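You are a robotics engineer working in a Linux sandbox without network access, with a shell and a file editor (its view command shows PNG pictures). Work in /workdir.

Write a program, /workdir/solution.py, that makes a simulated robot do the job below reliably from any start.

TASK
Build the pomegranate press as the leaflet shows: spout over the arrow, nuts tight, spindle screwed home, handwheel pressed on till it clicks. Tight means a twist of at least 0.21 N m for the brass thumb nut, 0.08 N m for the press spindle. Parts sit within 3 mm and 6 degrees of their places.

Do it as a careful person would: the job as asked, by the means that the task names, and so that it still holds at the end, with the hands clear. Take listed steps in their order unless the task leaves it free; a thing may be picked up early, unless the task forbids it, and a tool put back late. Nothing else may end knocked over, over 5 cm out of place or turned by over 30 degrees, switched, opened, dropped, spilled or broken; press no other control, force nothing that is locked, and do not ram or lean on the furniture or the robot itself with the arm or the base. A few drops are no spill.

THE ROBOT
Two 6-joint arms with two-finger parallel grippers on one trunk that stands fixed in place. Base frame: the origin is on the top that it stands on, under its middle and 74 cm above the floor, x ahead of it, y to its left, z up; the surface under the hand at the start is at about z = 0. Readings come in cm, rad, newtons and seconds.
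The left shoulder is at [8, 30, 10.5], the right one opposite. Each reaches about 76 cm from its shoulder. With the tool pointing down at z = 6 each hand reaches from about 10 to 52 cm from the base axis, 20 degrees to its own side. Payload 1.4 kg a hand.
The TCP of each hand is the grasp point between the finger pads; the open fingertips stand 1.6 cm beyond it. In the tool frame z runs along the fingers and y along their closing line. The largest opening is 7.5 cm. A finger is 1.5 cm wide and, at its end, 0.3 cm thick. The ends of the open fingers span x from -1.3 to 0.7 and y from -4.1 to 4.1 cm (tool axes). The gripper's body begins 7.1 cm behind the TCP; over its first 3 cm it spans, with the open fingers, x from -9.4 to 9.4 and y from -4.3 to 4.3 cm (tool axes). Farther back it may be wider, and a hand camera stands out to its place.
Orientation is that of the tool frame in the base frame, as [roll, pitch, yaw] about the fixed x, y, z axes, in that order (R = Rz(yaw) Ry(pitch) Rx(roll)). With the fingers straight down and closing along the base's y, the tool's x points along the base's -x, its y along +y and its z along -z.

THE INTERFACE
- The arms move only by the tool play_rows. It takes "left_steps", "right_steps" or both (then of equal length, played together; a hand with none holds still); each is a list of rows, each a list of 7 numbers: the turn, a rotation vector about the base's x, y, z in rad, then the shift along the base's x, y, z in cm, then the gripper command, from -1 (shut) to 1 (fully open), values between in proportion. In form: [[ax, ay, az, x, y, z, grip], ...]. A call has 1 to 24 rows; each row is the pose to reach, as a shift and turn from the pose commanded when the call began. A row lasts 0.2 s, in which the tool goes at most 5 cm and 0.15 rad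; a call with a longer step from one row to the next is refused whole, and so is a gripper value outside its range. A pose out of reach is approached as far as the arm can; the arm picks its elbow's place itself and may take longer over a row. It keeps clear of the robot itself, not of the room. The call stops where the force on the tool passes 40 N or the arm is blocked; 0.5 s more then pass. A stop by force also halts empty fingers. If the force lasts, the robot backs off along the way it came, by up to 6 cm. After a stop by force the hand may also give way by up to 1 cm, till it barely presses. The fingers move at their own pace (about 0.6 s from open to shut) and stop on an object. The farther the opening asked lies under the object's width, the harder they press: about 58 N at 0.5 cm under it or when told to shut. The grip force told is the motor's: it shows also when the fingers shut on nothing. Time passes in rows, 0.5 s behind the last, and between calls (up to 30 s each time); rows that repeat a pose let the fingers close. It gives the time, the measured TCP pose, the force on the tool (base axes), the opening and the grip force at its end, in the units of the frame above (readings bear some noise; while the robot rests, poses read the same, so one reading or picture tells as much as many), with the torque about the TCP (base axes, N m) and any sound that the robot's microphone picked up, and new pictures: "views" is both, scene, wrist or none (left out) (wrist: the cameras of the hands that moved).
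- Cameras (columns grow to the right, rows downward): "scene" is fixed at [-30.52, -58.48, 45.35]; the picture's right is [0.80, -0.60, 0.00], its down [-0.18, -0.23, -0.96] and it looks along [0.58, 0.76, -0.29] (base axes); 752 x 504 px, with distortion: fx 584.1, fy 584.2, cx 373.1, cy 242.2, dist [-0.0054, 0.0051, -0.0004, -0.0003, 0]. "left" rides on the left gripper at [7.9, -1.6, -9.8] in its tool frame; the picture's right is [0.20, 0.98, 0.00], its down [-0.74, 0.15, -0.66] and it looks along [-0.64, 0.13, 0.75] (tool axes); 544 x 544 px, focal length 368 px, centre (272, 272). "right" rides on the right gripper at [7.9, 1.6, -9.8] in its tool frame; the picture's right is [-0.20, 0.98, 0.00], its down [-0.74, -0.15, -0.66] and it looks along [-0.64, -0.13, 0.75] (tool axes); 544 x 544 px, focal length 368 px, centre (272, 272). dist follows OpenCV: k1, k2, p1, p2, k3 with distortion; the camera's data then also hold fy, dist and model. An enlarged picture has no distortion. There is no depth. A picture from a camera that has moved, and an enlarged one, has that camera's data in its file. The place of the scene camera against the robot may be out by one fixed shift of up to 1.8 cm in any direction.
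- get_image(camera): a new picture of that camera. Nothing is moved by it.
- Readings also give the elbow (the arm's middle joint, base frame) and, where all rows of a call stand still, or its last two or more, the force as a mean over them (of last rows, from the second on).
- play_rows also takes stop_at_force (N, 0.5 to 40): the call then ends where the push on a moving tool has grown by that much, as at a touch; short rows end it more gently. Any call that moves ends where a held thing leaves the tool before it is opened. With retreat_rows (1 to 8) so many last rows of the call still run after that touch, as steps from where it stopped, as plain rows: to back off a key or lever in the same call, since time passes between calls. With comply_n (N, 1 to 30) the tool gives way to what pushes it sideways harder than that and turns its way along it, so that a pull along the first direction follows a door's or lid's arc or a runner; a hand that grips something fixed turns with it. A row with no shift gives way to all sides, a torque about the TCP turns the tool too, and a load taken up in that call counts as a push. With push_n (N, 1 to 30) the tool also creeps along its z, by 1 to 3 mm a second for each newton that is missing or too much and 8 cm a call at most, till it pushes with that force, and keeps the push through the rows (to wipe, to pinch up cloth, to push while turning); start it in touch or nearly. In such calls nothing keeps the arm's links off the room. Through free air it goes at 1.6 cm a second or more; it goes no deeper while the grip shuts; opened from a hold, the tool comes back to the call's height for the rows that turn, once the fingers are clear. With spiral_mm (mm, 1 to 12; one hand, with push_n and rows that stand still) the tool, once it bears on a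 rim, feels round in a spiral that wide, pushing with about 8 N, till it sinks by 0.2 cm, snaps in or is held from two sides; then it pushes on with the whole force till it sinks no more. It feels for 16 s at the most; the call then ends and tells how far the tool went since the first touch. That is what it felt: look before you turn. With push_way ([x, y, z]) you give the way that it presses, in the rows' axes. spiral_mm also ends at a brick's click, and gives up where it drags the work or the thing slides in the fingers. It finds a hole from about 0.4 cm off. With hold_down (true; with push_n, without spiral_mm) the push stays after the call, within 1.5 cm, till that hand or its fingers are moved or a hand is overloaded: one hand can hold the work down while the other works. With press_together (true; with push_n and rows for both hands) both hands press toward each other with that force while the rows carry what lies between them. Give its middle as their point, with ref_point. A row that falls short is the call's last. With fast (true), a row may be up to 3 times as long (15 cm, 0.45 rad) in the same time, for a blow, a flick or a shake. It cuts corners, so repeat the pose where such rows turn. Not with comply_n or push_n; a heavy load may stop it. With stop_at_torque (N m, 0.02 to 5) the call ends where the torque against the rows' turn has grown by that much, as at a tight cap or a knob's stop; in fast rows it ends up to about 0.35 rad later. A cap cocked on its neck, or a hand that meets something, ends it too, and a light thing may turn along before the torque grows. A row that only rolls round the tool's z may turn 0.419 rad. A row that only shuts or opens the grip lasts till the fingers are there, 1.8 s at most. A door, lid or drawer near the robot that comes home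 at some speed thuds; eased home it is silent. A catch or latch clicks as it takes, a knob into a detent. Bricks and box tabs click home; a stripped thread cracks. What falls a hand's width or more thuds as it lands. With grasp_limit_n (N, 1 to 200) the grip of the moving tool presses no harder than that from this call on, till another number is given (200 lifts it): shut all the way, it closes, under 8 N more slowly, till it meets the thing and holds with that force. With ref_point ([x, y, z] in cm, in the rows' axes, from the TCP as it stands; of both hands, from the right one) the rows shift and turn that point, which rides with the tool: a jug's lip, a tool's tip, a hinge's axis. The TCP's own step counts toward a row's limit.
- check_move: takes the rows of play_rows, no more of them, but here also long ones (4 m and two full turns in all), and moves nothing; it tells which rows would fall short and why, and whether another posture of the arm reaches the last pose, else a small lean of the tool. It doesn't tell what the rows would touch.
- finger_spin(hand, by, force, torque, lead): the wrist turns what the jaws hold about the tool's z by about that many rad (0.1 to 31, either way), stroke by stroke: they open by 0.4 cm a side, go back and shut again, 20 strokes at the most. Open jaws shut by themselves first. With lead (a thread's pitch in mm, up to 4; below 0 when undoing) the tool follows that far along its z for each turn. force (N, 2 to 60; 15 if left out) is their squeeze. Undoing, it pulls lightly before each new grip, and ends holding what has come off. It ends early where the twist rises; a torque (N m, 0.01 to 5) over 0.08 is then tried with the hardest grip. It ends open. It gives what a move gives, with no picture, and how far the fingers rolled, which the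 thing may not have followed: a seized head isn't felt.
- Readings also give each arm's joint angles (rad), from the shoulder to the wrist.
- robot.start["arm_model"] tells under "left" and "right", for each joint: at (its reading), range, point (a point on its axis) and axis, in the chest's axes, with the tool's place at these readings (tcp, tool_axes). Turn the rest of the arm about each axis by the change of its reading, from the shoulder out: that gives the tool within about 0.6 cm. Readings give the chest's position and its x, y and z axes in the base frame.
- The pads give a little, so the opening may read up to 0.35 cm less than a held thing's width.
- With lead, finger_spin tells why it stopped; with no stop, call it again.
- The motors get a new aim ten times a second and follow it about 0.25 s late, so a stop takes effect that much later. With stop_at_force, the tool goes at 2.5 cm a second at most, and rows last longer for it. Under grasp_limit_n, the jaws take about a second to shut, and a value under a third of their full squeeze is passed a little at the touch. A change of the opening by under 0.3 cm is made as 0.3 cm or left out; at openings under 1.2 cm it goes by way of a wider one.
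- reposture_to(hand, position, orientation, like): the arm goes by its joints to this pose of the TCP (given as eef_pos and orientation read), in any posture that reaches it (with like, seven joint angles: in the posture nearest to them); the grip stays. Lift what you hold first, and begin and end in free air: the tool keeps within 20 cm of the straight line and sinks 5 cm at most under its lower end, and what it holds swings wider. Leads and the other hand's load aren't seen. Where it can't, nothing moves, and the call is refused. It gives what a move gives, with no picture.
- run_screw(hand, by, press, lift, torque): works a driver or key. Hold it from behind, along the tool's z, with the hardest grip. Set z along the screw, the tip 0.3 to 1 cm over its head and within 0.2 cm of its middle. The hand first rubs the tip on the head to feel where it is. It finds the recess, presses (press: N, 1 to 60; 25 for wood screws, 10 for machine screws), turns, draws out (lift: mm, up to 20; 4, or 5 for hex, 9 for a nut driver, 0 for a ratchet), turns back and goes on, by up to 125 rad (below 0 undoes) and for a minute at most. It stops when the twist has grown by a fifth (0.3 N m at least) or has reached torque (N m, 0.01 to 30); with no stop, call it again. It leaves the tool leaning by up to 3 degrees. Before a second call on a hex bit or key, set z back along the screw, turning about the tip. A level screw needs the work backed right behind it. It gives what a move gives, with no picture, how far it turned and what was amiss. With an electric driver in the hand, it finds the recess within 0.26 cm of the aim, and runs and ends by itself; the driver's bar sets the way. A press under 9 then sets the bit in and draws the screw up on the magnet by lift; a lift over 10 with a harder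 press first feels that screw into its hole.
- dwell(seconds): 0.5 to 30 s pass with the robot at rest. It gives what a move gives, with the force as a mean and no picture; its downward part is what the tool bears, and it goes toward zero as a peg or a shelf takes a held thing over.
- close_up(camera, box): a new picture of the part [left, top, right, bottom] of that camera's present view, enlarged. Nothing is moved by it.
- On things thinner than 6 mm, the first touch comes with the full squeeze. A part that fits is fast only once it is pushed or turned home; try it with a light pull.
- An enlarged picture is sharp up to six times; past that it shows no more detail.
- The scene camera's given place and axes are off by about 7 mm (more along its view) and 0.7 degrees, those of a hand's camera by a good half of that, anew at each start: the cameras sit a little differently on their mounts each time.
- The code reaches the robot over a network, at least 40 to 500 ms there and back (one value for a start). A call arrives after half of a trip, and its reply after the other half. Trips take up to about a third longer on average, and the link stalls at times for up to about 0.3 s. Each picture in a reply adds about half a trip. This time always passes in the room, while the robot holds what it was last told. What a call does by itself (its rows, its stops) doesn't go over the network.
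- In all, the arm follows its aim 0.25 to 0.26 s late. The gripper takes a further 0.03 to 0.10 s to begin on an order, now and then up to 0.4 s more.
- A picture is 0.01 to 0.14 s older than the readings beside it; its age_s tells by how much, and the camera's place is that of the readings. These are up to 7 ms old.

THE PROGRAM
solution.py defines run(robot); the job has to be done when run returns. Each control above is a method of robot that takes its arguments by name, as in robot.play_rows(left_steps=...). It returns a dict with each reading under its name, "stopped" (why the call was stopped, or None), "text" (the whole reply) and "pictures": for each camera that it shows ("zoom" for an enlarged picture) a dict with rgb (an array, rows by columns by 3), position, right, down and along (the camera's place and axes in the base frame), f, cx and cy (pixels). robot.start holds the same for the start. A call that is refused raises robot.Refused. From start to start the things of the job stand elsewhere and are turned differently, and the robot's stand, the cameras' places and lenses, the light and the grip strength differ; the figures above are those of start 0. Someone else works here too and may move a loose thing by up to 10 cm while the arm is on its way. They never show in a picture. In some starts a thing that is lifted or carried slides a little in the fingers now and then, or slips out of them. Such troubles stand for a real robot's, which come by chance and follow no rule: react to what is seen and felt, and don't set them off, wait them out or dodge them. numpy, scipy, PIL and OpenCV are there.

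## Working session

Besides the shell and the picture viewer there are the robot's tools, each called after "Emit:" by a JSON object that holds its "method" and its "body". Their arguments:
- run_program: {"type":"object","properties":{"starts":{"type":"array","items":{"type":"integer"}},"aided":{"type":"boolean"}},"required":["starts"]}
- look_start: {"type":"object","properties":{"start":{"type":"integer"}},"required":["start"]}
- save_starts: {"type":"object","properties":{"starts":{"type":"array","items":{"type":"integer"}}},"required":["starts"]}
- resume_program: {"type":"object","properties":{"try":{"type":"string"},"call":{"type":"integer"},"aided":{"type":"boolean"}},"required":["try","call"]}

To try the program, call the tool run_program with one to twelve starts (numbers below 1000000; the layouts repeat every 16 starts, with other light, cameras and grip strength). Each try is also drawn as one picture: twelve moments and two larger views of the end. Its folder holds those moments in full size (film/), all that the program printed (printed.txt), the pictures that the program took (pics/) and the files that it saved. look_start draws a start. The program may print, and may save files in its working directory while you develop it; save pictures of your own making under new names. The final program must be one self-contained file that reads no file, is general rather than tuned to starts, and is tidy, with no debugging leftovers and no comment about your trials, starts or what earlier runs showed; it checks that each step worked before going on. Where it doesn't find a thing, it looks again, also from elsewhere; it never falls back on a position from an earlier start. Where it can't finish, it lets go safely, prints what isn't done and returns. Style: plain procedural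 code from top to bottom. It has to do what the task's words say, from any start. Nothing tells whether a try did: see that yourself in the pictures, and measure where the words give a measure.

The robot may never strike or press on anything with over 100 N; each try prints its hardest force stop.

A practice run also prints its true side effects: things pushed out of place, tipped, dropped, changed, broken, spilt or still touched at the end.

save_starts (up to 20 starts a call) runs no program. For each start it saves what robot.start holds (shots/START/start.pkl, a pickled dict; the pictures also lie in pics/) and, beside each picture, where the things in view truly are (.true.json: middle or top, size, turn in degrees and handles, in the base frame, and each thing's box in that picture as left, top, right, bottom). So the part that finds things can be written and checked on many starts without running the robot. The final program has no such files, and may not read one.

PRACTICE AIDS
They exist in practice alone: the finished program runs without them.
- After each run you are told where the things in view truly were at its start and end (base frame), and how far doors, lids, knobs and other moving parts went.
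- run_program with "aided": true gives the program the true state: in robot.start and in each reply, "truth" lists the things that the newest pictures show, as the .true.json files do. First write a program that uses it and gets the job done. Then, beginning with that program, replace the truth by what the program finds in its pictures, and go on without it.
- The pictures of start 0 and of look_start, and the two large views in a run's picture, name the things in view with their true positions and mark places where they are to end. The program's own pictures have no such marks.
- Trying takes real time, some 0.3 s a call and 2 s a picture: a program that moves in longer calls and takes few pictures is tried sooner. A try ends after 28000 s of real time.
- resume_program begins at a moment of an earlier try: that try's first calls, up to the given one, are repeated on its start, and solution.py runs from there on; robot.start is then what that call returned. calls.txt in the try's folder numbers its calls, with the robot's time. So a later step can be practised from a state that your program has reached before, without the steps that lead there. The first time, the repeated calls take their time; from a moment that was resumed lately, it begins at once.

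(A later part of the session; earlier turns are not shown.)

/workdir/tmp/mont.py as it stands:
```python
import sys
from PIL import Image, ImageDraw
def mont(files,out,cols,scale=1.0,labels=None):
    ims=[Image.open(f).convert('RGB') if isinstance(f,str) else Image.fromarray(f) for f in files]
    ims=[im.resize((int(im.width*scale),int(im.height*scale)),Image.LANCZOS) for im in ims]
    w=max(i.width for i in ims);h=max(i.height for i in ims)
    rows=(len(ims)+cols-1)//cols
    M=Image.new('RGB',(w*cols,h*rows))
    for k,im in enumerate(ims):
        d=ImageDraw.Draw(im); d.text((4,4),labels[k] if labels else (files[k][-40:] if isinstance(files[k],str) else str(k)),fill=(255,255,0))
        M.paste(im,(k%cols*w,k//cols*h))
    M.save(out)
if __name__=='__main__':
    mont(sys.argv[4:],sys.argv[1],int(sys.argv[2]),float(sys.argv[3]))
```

Emit:
{"method": "run_program", "body": {"starts": [32,34,40], "aided": true}}

```text
start 32: the program ran to its end; ended at 108 s after 43 calls; force stops 0; side effects: bl chassis is still touched; picture: runs/011_start32/film.png
truly, at the start (base frame, cm): juice pan middle [11.7, 54.2, 1.1], turned -34.0 degrees; basket floor middle [43.6, 48.6, 0.9], turned -101.0 degrees; oak stave middle [23.0, 10.9, 4.3], turned -101.0 degrees; oak stave middle [22.2, 6.4, 4.3], turned -101.0 degrees; oak stave middle [21.3, 2.0, 4.3], turned -101.0 degrees; oak stave middle [20.4, -2.4, 4.3], turned -101.0 degrees; oak stave middle [27.7, 9.9, 4.3], turned -101.0 degrees; oak stave middle [26.9, 5.5, 4.3], turned -101.0 degrees; oak stave middle [26.0, 1.1, 4.3], turned -101.0 degrees; oak stave middle [25.1, -3.3, 4.3], turned -101.0 degrees; basket hoop middle [39.8, 9.2, 0.9], turned -86.0 degrees; pressing plunger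 middle [38.9, 62.1, 4.2], turned -79.0 degrees; crossbar middle [42.6, 28.2, 0.8], turned -90.0 degrees; washer middle [41.1, -3.0, 2.7], turned -90.0 degrees; washer middle [41.1, -7.0, 2.7], turned -90.0 degrees; brass thumb nut middle [14.5, 3.8, 1.0], turned -57.0 degrees
truly, at the end (base frame, cm): juice pan middle [11.7, 54.2, 1.1], turned -34.0 degrees; basket floor middle [43.6, 48.6, 0.9], turned -101.0 degrees; oak stave middle [23.0, 10.9, 4.3], turned -101.0 degrees; oak stave middle [22.2, 6.4, 4.3], turned -101.0 degrees; oak stave middle [21.3, 2.0, 4.3], turned -101.0 degrees; oak stave middle [27.7, 9.9, 4.3], turned -101.0 degrees; oak stave middle [26.9, 5.5, 4.3], turned -101.0 degrees; oak stave middle [26.0, 1.1, 4.3], turned -101.0 degrees; oak stave middle [25.1, -3.3, 4.3], turned -101.0 degrees; basket hoop middle [39.8, 9.2, 0.9], turned -86.0 degrees; pressing plunger middle [38.9, 62.1, 4.2], turned -79.0 degrees; crossbar middle [42.6, 28.2, 0.8], turned -90.0 degrees; washer middle [41.1, -3.0, 2.7], turned -90.0 degrees; washer middle [41.1, -7.0, 2.7], turned -90.0 degrees; brass thumb nut middle [46.9, 5.2, 1.0], turned 150.0 degrees; press spindle middle [58.4, -2.5, 1.2], turned 2.0 degrees
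LOST base 33.6 22.8 9.9 a75 pics 17 [('base', array([30.40959533, 27.81146681,  9.90021782]))]
Traceback (most recent call last):
  File "solution.py", line 1255, in run
    try: inner(Spy(robot))
         ~~~~~^^^^^^^^^^^^
  File "solution.py", line 1275, in run
    try: survey()
         ~~~~~~^^
  File "solution.py", line 1222, in survey
    base = find_base()
  File "solution.py", line 1207, in find_base
    raise Trouble("the base of the press is not to be found")
<run_path>.Trouble: the base of the press is not to be found

calls 43 cpu 22

start 34: the program ran to its end; ended at 59 s after 19 calls; force stops 0; side effects: none; picture: runs/011_start34/film.png
truly, at the start (base frame, cm): juice pan middle [26.1, 33.3, 1.1], turned -59.0 degrees; basket floor middle [44.3, 29.0, 0.9], turned -93.0 degrees; oak stave middle [16.1, -12.5, 4.3], turned -86.0 degrees; oak stave middle [16.5, -17.0, 4.3], turned -86.0 degrees; oak stave middle [16.8, -21.5, 4.3], turned -86.0 degrees; oak stave middle [17.2, -26.0, 4.3], turned -86.0 degrees; oak stave middle [20.9, -12.2, 4.3], turned -86.0 degrees; oak stave middle [21.3, -16.6, 4.3], turned -86.0 degrees; oak stave middle [21.6, -21.1, 4.3], turned -86.0 degrees; oak stave middle [22.0, -25.6, 4.3], turned -86.0 degrees; basket hoop middle [38.3, -12.9, 0.9], turned -93.0 degrees; pressing plunger middle [43.8, 42.3, 4.2], turned -161.0 degrees; crossbar middle [46.6, 10.3, 0.8], turned 93.0 degrees; washer middle [44.0, -24.1, 2.7], turned -83.0 degrees; washer middle [44.5, -28.1, 2.7], turned -83.0 degrees; brass thumb nut middle [47.7, -17.4, 1.0], turned -179.0 degrees
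truly, at the end (base frame, cm): juice pan middle [26.1, 33.3, 1.1], turned -59.0 degrees; basket floor middle [44.3, 29.0, 0.9], turned -93.0 degrees; oak stave middle [16.1, -12.5, 4.3], turned -86.0 degrees; oak stave middle [16.5, -17.0, 4.3], turned -86.0 degrees; oak stave middle [16.8, -21.5, 4.3], turned -86.0 degrees; oak stave middle [17.2, -26.0, 4.3], turned -86.0 degrees; oak stave middle [20.9, -12.2, 4.3], turned -86.0 degrees; oak stave middle [21.3, -16.6, 4.3], turned -86.0 degrees; oak stave middle [21.6, -21.1, 4.3], turned -86.0 degrees; oak stave middle [22.0, -25.6, 4.3], turned -86.0 degrees; basket hoop middle [38.3, -12.9, 0.9], turned -93.0 degrees; pressing plunger middle [43.8, 42.3, 4.2], turned -161.0 degrees; crossbar middle [46.6, 10.3, 0.8], turned 93.0 degrees; washer middle [44.0, -24.1, 2.7], turned -83.0 degrees; washer middle [44.5, -28.1, 2.7], turned -83.0 degrees; brass thumb nut middle [47.7, -17.4, 1.0], turned -179.0 degrees
base 30.5 7.3 9.9 a-91; full rack 19.0 -19.6 4.1 a93; LOST bar -0.0 -0.0 0.8 a0; LOST pan 0.0 -1.1 0.8 a0; LOST floor 0.0 0.0 0.7 a0; hoop 38.4 -13.9 1.1 a0; LOST full block 43.4 -27.3 1.7 a6; LOST plunger 25.3 -14.1 2.5 a90 L; LOST wheel 0.0 0.0 1.1 a0; nut 47.8 -18.6 0.6 a0; nut 44.1 -2.7 0.6 a0; LOST spindle 54.8 -11.2 2.9 a96 L pics 7 []
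^^^^^^^^^^^^^
  File "solution.py", line 1131, in aim_camera
    for goal in best[clearance(side, best, 7.5, load_of(side), others=False) > 2][:4]:
                     ~~~~~~~~~^^^^^^^^^^^^^^^^^^^^^^^^^^^^^^^^^^^^^^^^^^^^^^
  File "solution.py", line 903, in clearance
    gaps += [gaps_to([piece], np.eye(4), centres[:, hand], radii[hand]) for piece in WORLD["keep_out"]]
             ~~~~~~~^^^^^^^^^^^^^^^^^^^^^^^^^^^^^^^^^^^^^^^^^^^^^^^^^^^
  File "solution.py", line 888, in gaps_to
    reach = max(norm(piece["middle"]) + piece["radius"] for piece in pieces) + 3 + radii
            ~~~^^^^^^^^^^^^^^^^^^^^^^^^^^^^^^^^^^^^^^^^^^^^^^^^^^^^^^^^^^^^^
ValueError: max() iterable argument is empty

calls 19 cpu 16

start 40: the program ran to its end; ended at 108 s after 43 calls; force stops 0; side effects: none; picture: runs/011_start40/film.png
truly, at the start (base frame, cm): juice pan middle [4.2, 64.0, 1.1], turned 158.0 degrees; basket floor middle [38.9, 72.8, 0.9], turned -92.0 degrees; oak stave middle [14.8, 30.3, 4.3], turned -83.0 degrees; oak stave middle [15.3, 25.9, 4.3], turned -83.0 degrees; oak stave middle [15.8, 21.4, 4.3], turned -83.0 degrees; oak stave middle [19.5, 30.9, 4.3], turned -83.0 degrees; oak stave middle [20.1, 26.4, 4.3], turned -83.0 degrees; oak stave middle [20.6, 22.0, 4.3], turned -83.0 degrees; oak stave middle [21.1, 17.5, 4.3], turned -83.0 degrees; basket hoop middle [33.4, 34.4, 0.9], turned -89.0 degrees; pressing plunger middle [38.0, 87.4, 4.2], turned -30.0 degrees; crossbar middle [39.9, 54.0, 0.8], turned -86.0 degrees; washer middle [36.1, 22.0, 2.7], turned -90.0 degrees; washer middle [36.1, 18.0, 2.7], turned -90.0 degrees; brass thumb nut middle [36.0, 54.7, 1.0], turned -41.0 degrees; brass thumb nut middle [34.5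, 12.5, 1.0], turned -37.0 degrees
truly, at the end (base frame, cm): juice pan middle [4.2, 64.0, 1.1], turned 158.0 degrees; basket floor middle [38.9, 72.8, 0.9], turned -92.0 degrees; oak stave middle [14.8, 30.3, 4.3], turned -83.0 degrees; oak stave middle [15.3, 25.9, 4.3], turned -83.0 degrees; oak stave middle [15.8, 21.4, 4.3], turned -83.0 degrees; oak stave middle [16.3, 16.9, 4.3], turned -83.0 degrees; oak stave middle [19.5, 30.9, 4.3], turned -83.0 degrees; oak stave middle [20.1, 26.4, 4.3], turned -83.0 degrees; oak stave middle [20.6, 22.0, 4.3], turned -83.0 degrees; oak stave middle [21.1, 17.5, 4.3], turned -83.0 degrees; basket hoop middle [33.4, 34.4, 0.9], turned -89.0 degrees; pressing plunger middle [38.0, 87.4, 4.2], turned -30.0 degrees; crossbar middle [39.9, 54.0, 0.8], turned -86.0 degrees; washer middle [36.1, 22.0, 2.7], turned -90.0 degrees; washer middle [36.1, 18.0, 2.7], turned -90.0 degrees; brass thumb nut middle [36.0, 54.7, 1.0], turned -41.0 degrees
LOST base 25.9 52.6 9.9 a99 pics 17 []
Traceback (most recent call last):
  File "solution.py", line 1255, in run
    try: inner(Spy(robot))
         ~~~~~^^^^^^^^^^^^
  File "solution.py", line 1275, in run
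    try: survey()
         ~~~~~~^^
  File "solution.py", line 1222, in survey
    base = find_base()
  File "solution.py", line 1207, in find_base
    raise Trouble("the base of the press is not to be found")
<run_path>.Trouble: the base of the press is not to be found

calls 43 cpu 19
```

```bash
cd /workdir && grep -v "fits $" runs/011_start32/notes.txt | cut -c1-150 | head -40; python tmp/mont.py tmp/a.png 6 0.39 runs/011_start32/v00{09,11,13,15,17,19}.jpg runs/011_start40/v00{09,11,13,15,17,19}.jpg 2>&1 | tail -1; ls runs/011_start32 runs/011_start40
```

```text
1: fingers left 0.99 1.54
4: fingers right 1.00 1.54
9: fingers left 0.98 0.69
11: fingers left 0.94 0.52
13: fingers left 0.95 1.01
15: fingers left 0.94 0.58
17: fingers right 0.97 0.55
20: fingers right 0.94 1.84
23: fingers left 0.99 0.46
28: fingers right 1.00 0.76
31: fingers right 1.00 0.42
34: detect base 0.80 [29.93 28.17  0.  ]
34: fits base:0.81/231/1.3
43: fingers right 1.00 0.52
Traceback (most recent call last):
  File "solution.py", line 1255, in run
    try: inner(Spy(robot))
         ~~~~~^^^^^^^^^^^^
  File "solution.py", line 1275, in run
    try: survey()
         ~~~~~~^^
  File "solution.py", line 1222, in survey
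    base = find_base()
  File "solution.py", line 1207, in find_base
    raise Trouble("the base of the press is not to be found")
<run_path>.Trouble: the base of the press is not to be found

FileNotFoundError: [Errno 2] No such file or directory: 'runs/011_start32/v0019.jpg'
runs/011_start32:
calls.txt
film
film.png
log.pkl
notes.txt
pics
printed.txt
solution.py
state.pkl
v0009.jpg
v0011.jpg
v0013.jpg
v0015.jpg
v0017.jpg
v0020.jpg
v0023.jpg
v0026.jpg
v0028.jpg
v0031.jpg
v0034.jpg
v0036.jpg
v0039.jpg
v0041.jpg
v0043.jpg

runs/011_start40:
calls.txt
film
film.png
log.pkl
notes.txt
pics
printed.txt
solution.py
state.pkl
v0009.jpg
v0011.jpg
v0013.jpg
v0015.jpg
v0017.jpg
v0020.jpg
v0023.jpg
v0026.jpg
v0028.jpg
v0031.jpg
v0034.jpg
v0036.jpg
v0039.jpg
v0041.jpg
v0043.jpg
```

View /workdir/runs/011_start32/film.png

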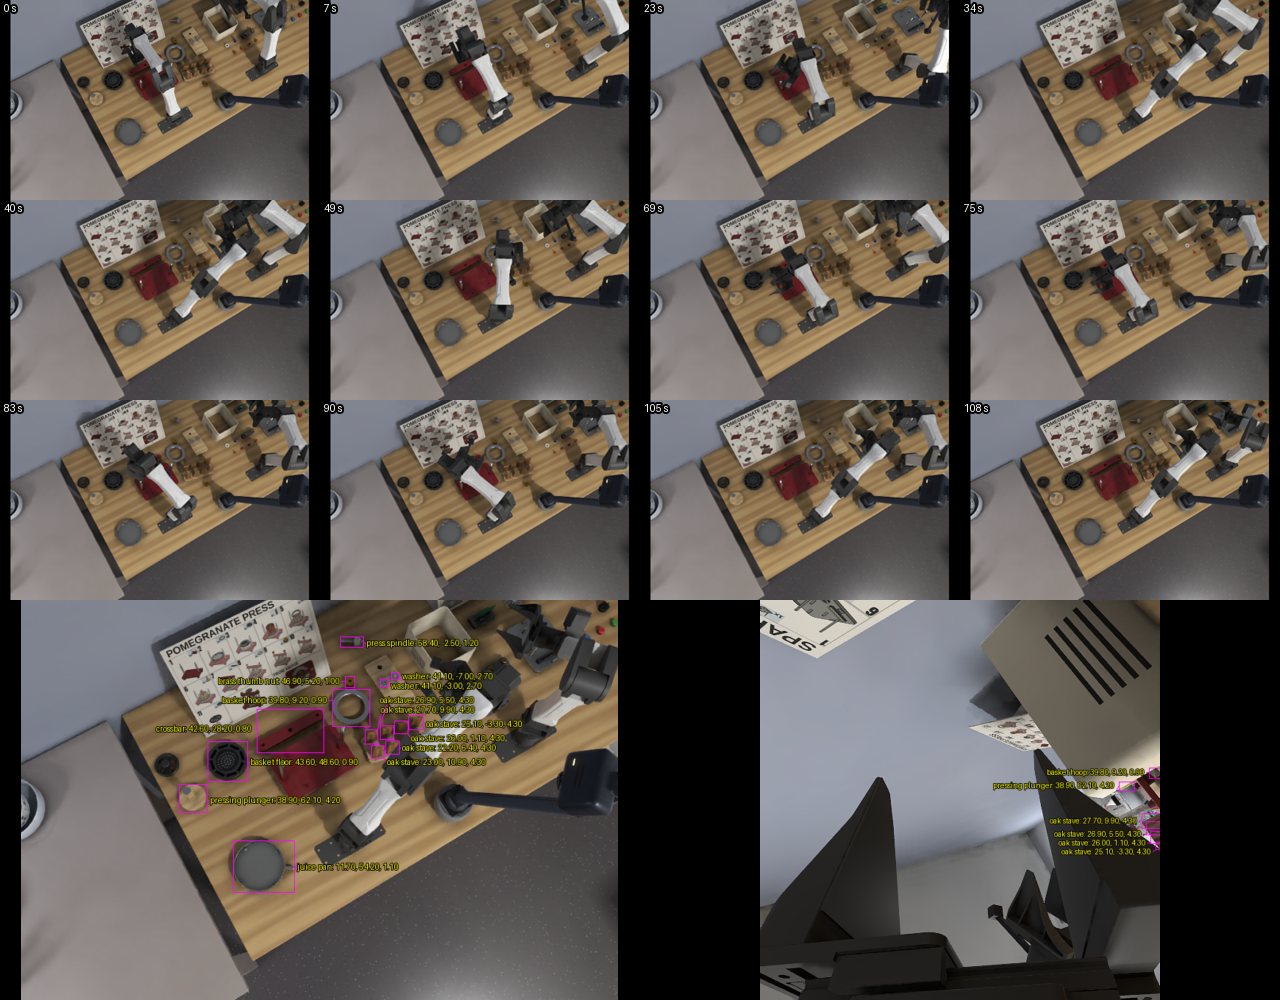

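```bash
cd /workdir; ls; wc -l src/*.py dev/*.py; cat src/1_geometry.py
```

```text
__pycache__
dev
pics
runs
shots
solution.py
src
start0
tmp
   291 src/1_geometry.py
   105 src/2_parts.py
   116 src/3_state.py
   346 src/4_vision.py
   277 src/5_motion.py
    99 src/6_survey.py
    59 dev/ba.py
    70 dev/dimfit.py
    55 dev/dimfit2.py
    28 dev/dims.py
    15 dev/e1.py
    27 dev/e2.py
    33 dev/e3.py
    12 dev/e4.py
    17 dev/e5.py
     8 dev/e6.py
    32 dev/errfit.py
    44 dev/exp_base.py
    22 dev/fake.py
    51 dev/fingerfit.py
   113 dev/geo.py
    34 dev/hooks.py
    35 dev/kin.py
    11 dev/mk.py
    68 dev/parts_with_D.py
    21 dev/replay.py
    18 dev/tools.py
    19 dev/truth.py
  2026 total
"""Builds the pomegranate press, step by step as its leaflet shows.

Every part is a small solid model whose edges are fitted to the pictures of the
hand cameras.  One Kalman filter holds the poses of the parts together with the
errors of the arms and of the camera mounts, so that each picture also corrects
the hand.  Lengths are in cm, angles in rad; poses are 4 x 4 matrices.
"""
import functools

import cv2
import numpy as np
from numpy.linalg import inv, norm
from scipy.sparse.csgraph import dijkstra
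from scipy.spatial import ConvexHull
from scipy.spatial.transform import Rotation

DEG = np.pi / 180


# ---------------------------------------------------------------- poses

def turn(axis, angle):
    """A turn about x, y or z (0, 1, 2); the angle may be an array."""
    i, j = (axis + 1) % 3, (axis + 2) % 3
    pose = np.zeros(np.shape(angle) + (4, 4)) + np.eye(4)
    pose[..., i, i] = pose[..., j, j] = np.cos(angle)
    pose[..., j, i], pose[..., i, j] = np.sin(angle), -np.sin(angle)
    return pose


def shift(x=0.0, y=0.0, z=0.0):
    """A shift; its parts may be arrays."""
    pose = np.zeros(np.shape(x + y + z) + (4, 4)) + np.eye(4)
    pose[..., 0, 3], pose[..., 1, 3], pose[..., 2, 3] = x, y, z
    return pose


def twist(six):
    """The pose of a rotation vector followed by a shift."""
    pose = shift(*six[3:])
    pose[:3, :3] = Rotation.from_rotvec(six[:3]).as_matrix()
    return pose


def untwist(pose):
    return np.concatenate([Rotation.from_matrix(pose[..., :3, :3]).as_rotvec(), pose[..., :3, 3]], -1)


def adjoint(pose):
    """Carries small twists from the pose's own frame into its parent's."""
    axes = pose[:3, :3]
    return np.block([[axes, np.zeros((3, 3))], [np.cross(pose[:3, 3], axes.T).T, axes]])


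def carry(pose, points):
    return points @ np.swapaxes(pose[..., :3, :3], -1, -2) + pose[..., None, :3, 3]


def unit(vectors):
    return vectors / (norm(vectors, axis=-1, keepdims=True) + 1e-12)


def tilt_of(pose):
    return np.arccos(np.clip(pose[..., 2, 2], -1, 1))


# ---------------------------------------------------------------- the arms

SIDES = {"left": 1.0, "right": -1.0}
JOINT_LOW = np.array([-2.583, -1.536, 0.035, -1.536, 0.035, -2.059])
JOINT_HIGH = np.array([3.019, 2.059, 3.054, 1.536, 3.107, 2.059])
UPPER_ARM, FOREARM, WRIST, HAND = 26.4, (24.5, 0, 6.0), 7.4, (4.4, 0, 16.63)
DOWN = turn(1, np.pi)
MOUNT = {"left": twist([-0.5995, -0.4878, 1.3024, 7.86, -1.625, -9.795]),
         "right": twist([-0.5147, -0.6324, 1.6887, 7.86, 1.625, -9.795])}


def links(side, joints):
    """Frames of the shoulder, the elbow, the forearm's end, the wrist and the tool."""
    sign, q = SIDES[side], np.moveaxis(joints, -1, 0)
    shoulder = shift(6, 30 * sign, 10.5) @ turn(2, -sign * q[0]) @ shift(2) @ turn(1, q[1])
    elbow = shoulder @ shift(z=UPPER_ARM) @ turn(1, q[2] - np.pi / 2)
    forearm = elbow @ shift(*FOREARM) @ turn(1, q[3] - np.pi / 2)
    wrist = forearm @ shift(z=-WRIST) @ turn(0, sign * (q[4] - np.pi / 2))
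    return shoulder, elbow, forearm, wrist, wrist @ turn(2, sign * q[5]) @ DOWN @ shift(*HAND)


def forward(side, joints):
    return links(side, joints)[-1]


def inverse(side, tool):
    """Joint angles for tool poses; nan where they are out of reach."""
    sign = SIDES[side]
    x, y, z = np.moveaxis(tool[..., :3, 3] - tool[..., :3, :3] @ HAND - [6, 30 * sign, 10.5], -1, 0)
    swing = np.arctan2(y, x)
    axes = turn(2, -swing) @ tool @ DOWN
    pitch = np.arctan2(axes[..., 0, 2], axes[..., 2, 2])
    out, up = np.hypot(x, y) - 2 + WRIST * np.sin(pitch), z + WRIST * np.cos(pitch)
    a, b, c = UPPER_ARM, norm(FOREARM), np.hypot(out, up)
    c = np.where((c < a + b - 0.15) & (c > 9) & (np.hypot(x, y) > 5), c, np.nan)
    shoulder = np.arctan2(out, up) - np.arccos((a * a + c * c - b * b) / (2 * a * c))
    elbow = np.pi - np.arccos((a * a + b * b - c * c) / (2 * a * b)) + np.arctan2(FOREARM[2], FOREARM[0])
    return np.stack([-sign * swing, shoulder, elbow, pitch + np.pi - shoulder - elbow,
                     np.pi / 2 - sign * np.arcsin(np.clip(axes[..., 1, 2], -1, 1)),
                     sign * np.arctan2(axes[..., 1, 0], axes[..., 1, 1])], -1)


def joint_room(joints):
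    """How far the joints are from their nearest limit; below zero if out of reach."""
    room = np.minimum(joints - JOINT_LOW, JOINT_HIGH - joints) - [0.6, 0, 0, 0, 0.3, 0]
    return np.nan_to_num(room.min(-1), nan=-1.0)


def tool_jacobian(side, joints):
    """The tool's twist, in its own frame, for each joint."""
    return untwist(inv(forward(side, joints)) @ forward(side, joints + 1e-5 * np.eye(6))).T / 1e-5


# ---------------------------------------------------------------- the gripper's shape

# Cuts through a finger in the tool frame: z, back x, front x, thickness.
FINGER = np.array([[1.56, -0.5, 0.58, 0.27], [0.0, -1.78, 0.67, 0.47], [-1.36, -2.9, 0.74, 0.66],
                   [-3.27, -4.5, 0.79, 1.4], [-5.0, -7.3, 0.82, 2.2], [-5.7, -8.6, 0.82, 2.6],
                   [-7.1, -8.6, 0.82, 2.6]])


@functools.lru_cache(maxsize=None)
def hand_balls(side, opening):
    """Balls (x, y, z, radius) that fill the gripper and its camera."""
    balls = []
    for z in (1.42, 1.05, 0.65, 0.2, -0.3, -0.85, -1.6, -2.5, -3.5, -4.6, -6.1):
        back, front, thick = (np.interp(-z, -FINGER[:, 0], FINGER[:, k]) for k in (1, 2, 3))
        radius, count = thick / 2, int((front - back - thick) / (0.25 + thick * 0.6)) + 2
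        balls += [(x, sign * (opening / 2 + radius), z, radius) for sign in (1, -1)
                  for x in np.linspace(back + radius, front - radius, count)]
    balls += [(x, y, -8.3, 1.8) for x in (-7.8, -5.5, -3.1, -0.8) for y in (-2.8, 0, 2.8)]
    balls += [(-4.4, 0, z, 3.7) for z in (-11.5, -14.0, -16.6)]
    balls += [(x, -0.2 * x * SIDES[side], z, r) for x, z, r in ((2.5, -12, 1.4), (5.5, -11.3, 1.4), (8.6, -10.6, 2.1))]
    return np.array(balls)


@functools.lru_cache(maxsize=None)
def hand_hulls(opening):
    """The gripper as convex pieces, each given by its planes."""
    pieces = [[(x, sign * (opening / 2 + y), z) for z, back, front, thick in FINGER[cuts]
               for x in (back, front) for y in (0, thick)]
              for sign in (1, -1) for cuts in ([0, 1, 2], [2, 3], [3, 4, 6])]
    pieces.append([(x, y, z) for x in (-9.4, 0.2) for y in (-4.7, 4.7) for z in (-5.8, -24)])
    return [np.unique(ConvexHull(piece).equations.round(5), axis=0) for piece in pieces]


def hidden_by_hand(opening, eye, points):
    """Which points the gripper hides from the eye; all in the tool frame."""
    hidden = np.zeros(len(points), bool)
    for planes in hand_hulls(round(opening, 1)):
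        rate = (points - eye) @ planes[:, :3].T + 1e-9
        meet = (0.1 - planes[:, :3] @ eye - planes[:, 3]) / rate
        hidden |= np.where(rate < 0, meet, 0).max(1).clip(0) < np.where(rate > 0, meet, 1).min(1).clip(max=1)
    return hidden


def finger_edges():
    """The outline of the wide open fingers as the hand's camera sees it: points and directions."""
    corners = np.array([[0.53, 0, 1.53], [0.59, 0.26, 1.57], [0.74, 0.66, -1.36], [0.8, 1.75, -4.1],
                        [-0.49, 0, 1.51], [-1.75, 0, 0.04], [-3.1, 0.06, -1.62]]) + [0, 3.75, 0]
    rows = [np.r_[(corners[a] + t * (corners[b] - corners[a])) * mirror, (corners[b] - corners[a]) * mirror]
            for a, b, count in ((0, 1, 2), (1, 2, 10), (2, 3, 14), (0, 4, 3), (4, 5, 8), (5, 6, 6))
            for t in (np.arange(count) + 0.5) / count for mirror in ([1, 1, 1], [1, -1, 1])]
    return np.c_[rows, np.ones(len(rows))]


# ---------------------------------------------------------------- solids

def slab(half_x, half_y, corner, low, high, hole=0.0, at=np.eye(4), edges="tbs", solid=True, bevel=0.04):
    """An upright prism with round corners and perhaps a round hole.

    edges names what shows in a picture: t top, b bottom, s sides, T and B the
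    hole's top and bottom, c the top as the rim of a cut-out.
    """
    return dict(half=(half_x, half_y), corner=corner, low=low, high=high, hole=hole, at=at, edges=edges,
                solid=solid, bevel=bevel, middle=(at @ [0, 0, (low + high) / 2, 1])[:3],
                radius=norm([np.hypot(half_x - corner, half_y - corner) + corner, (high - low) / 2]))


def disc(radius, low, high, **more):
    return slab(radius, radius, radius, low, high, **more)


def slab_distance(piece, points):
    """Signed distance of points, given in the slab's frame."""
    x, y, z = points[..., 0], points[..., 1], points[..., 2]
    u, v = np.abs(x) - piece["half"][0] + piece["corner"], np.abs(y) - piece["half"][1] + piece["corner"]
    flat = np.hypot(u.clip(0), v.clip(0)) + np.maximum(u, v).clip(max=0) - piece["corner"]
    if piece["hole"]:
        flat = np.maximum(flat, piece["hole"] - np.hypot(x, y))
    flat, tall = flat + piece["bevel"], np.maximum(piece["low"] - z, z - piece["high"]) + piece["bevel"]
    return np.hypot(flat.clip(0), tall.clip(0)) + np.maximum(flat, tall).clip(max=0) - piece["bevel"]


@functools.lru_cache(maxsize=None)
def outline(half_x, half_y, corner, step):
    """Points round a rectangle with round corners, with their outward normals."""
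    points, normals = [], []
    for k, signs in enumerate(((1, 1), (-1, 1), (-1, -1), (1, -1))):
        centre = np.multiply(signs, (half_x - corner, half_y - corner))
        count = max(int(corner * np.pi / 2 / step + 0.7), 3 * (corner >= min(half_x, half_y)))
        for angle in (k + (np.arange(count) + 0.5) / max(count, 1)) * np.pi / 2:
            normals.append(np.array([np.cos(angle), np.sin(angle)]))
            points.append(centre + corner * normals[-1])
        normal = np.array([np.cos((k + 1) * np.pi / 2), np.sin((k + 1) * np.pi / 2)])
        length = 2 * ((half_x, half_y)[k % 2] - corner)
        count = int(length / step + 0.7)
        for way in (np.arange(count) + 0.5) / max(count, 1) * length:
            normals.append(normal)
            points.append(centre + corner * normal + way * np.array([-normal[1], normal[0]]))
    return np.pad(np.reshape(points, (-1, 2)), ((0, 0), (0, 1))), np.pad(np.reshape(normals, (-1, 2)), ((0, 0), (0, 1)))


def slab_edges(piece, eye, step):
    """Edge samples that face the eye: point, direction and weight (outlines count more than creases)."""
    rows, corner, up = [np.zeros((0, 7))], piece["corner"], np.array([0.0, 0, 1])
    for letter in piece["edges"].replace("s", ""):
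        size = (piece["hole"],) * 3 if letter in "TB" else (*piece["half"], corner)
        points, wall = outline(*size, step)
        face = -up if letter in "bB" else up
        points = points + up * piece["low" if letter in "bB" else "high"]
        wall = wall if letter in "tb" else -wall
        along, view = np.cross(wall, face), unit(eye - points)
        least, most = np.sort([(view * wall).sum(1), view @ face], axis=0)
        out = unit(np.cross(along, view))
        out *= np.sign((out * (wall + face)).sum(1))[:, None]
        out[least > 0] = unit(wall + face)[least > 0]
        crease = 0.35 * (least > 0.08) if letter in "tb" else 0.7
        weight = np.where(least > 0, crease * (piece["bevel"] < 0.3), most > 0)
        rows.append(np.c_[points + piece["bevel"] * (out - wall - face), along, weight][weight > 0])
    if "s" in piece["edges"]:
        count = max(1, int((piece["high"] - piece["low"]) / step + 0.3))
        heights = np.interp(np.arange(count) + 0.5, (0, count), (piece["low"], piece["high"]))
        for signs in np.array([(1, 1), (-1, 1), (-1, -1), (1, -1)]):
            centre = signs * np.subtract(piece["half"], corner)
            view = eye[:2] - centre
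            angles = np.arctan2(view[1], view[0]) + np.array([1, -1]) * np.arccos(min(1, corner / norm(view)))
            lines = [(out, 1.0) for out in np.c_[np.cos(angles), np.sin(angles)]
                     if min(out * signs) >= 0 and norm(view) > corner]
            if corner < min(0.2, *piece["half"]) and min(view * signs) > 0.15 * norm(view):
                lines.append((unit(signs), 0.35))
            rows += [np.c_[np.tile(centre + corner * out, (count, 1)), heights, np.tile([0, 0, 1, weight], (count, 1))]
                     for out, weight in lines]
    return np.vstack(rows)


def hidden_by(solids, eye, points, grow):
    """Which points the slabs, grown a little, hide from the eye; all in the model's frame."""
    hidden = np.zeros(len(points), bool)
    for piece in solids:
        if piece["solid"] and len(points):
            frame = inv(piece["at"])
            start = carry(frame, eye[None])[0]
            rays, pad = carry(frame, points) - start + 1e-9, max(grow, 0)
            box = np.array([[-piece["half"][0], -piece["half"][1], piece["low"]], [*piece["half"], piece["high"]]])
            meet = (box[:, None] + [[[-pad]], [[pad]]] - start) / rays
            first = meet.min(0).max(1).clip(0)
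            last = np.minimum(meet.max(0).min(1), 1 - (3 * pad + 0.02) / norm(rays, axis=1))
            near = np.flatnonzero((first < last) & ~hidden)
            ways = first[near, None] + (last - first)[near, None] * np.linspace(0.02, 0.98, 16)
            hidden[near] = slab_distance(piece, start + ways[..., None] * rays[near, None]).min(1) < grow
    return hidden


def model_edges(solids, eye, step):
    """The edge samples of a model that the eye sees; all in the model's frame."""
    step, rows = 1.25 ** round(np.log(step) / np.log(1.25)), []
    for piece in solids:
        edges = slab_edges(piece, carry(inv(piece["at"]), eye[None])[0], step)
        rows.append(np.c_[carry(piece["at"], edges[:, :3]), edges[:, 3:6] @ piece["at"][:3, :3].T, edges[:, 6]])
    edges = np.vstack(rows)
    return edges[~hidden_by(solids, eye, edges[:, :3], -0.03)]


def model_balls(solids):
    """Balls (x, y, z, radius) that line a model's surface."""
    balls = []
    for piece in solids:
        if piece["solid"]:
            radius = min(*piece["half"], (piece["high"] - piece["low"]) / 2, 0.6)
            points, normals = outline(*piece["half"], piece["corner"], 1.2)
            low, high = piece["low"] + radius, piece["high"] - radius
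            for z in np.linspace(low, high, int((high - low) / 1.2 + 1.7)):
                balls.append(np.c_[carry(piece["at"], points - radius * normals + [0, 0, z]), np.full(len(points), radius)])
    return np.vstack(balls)
```

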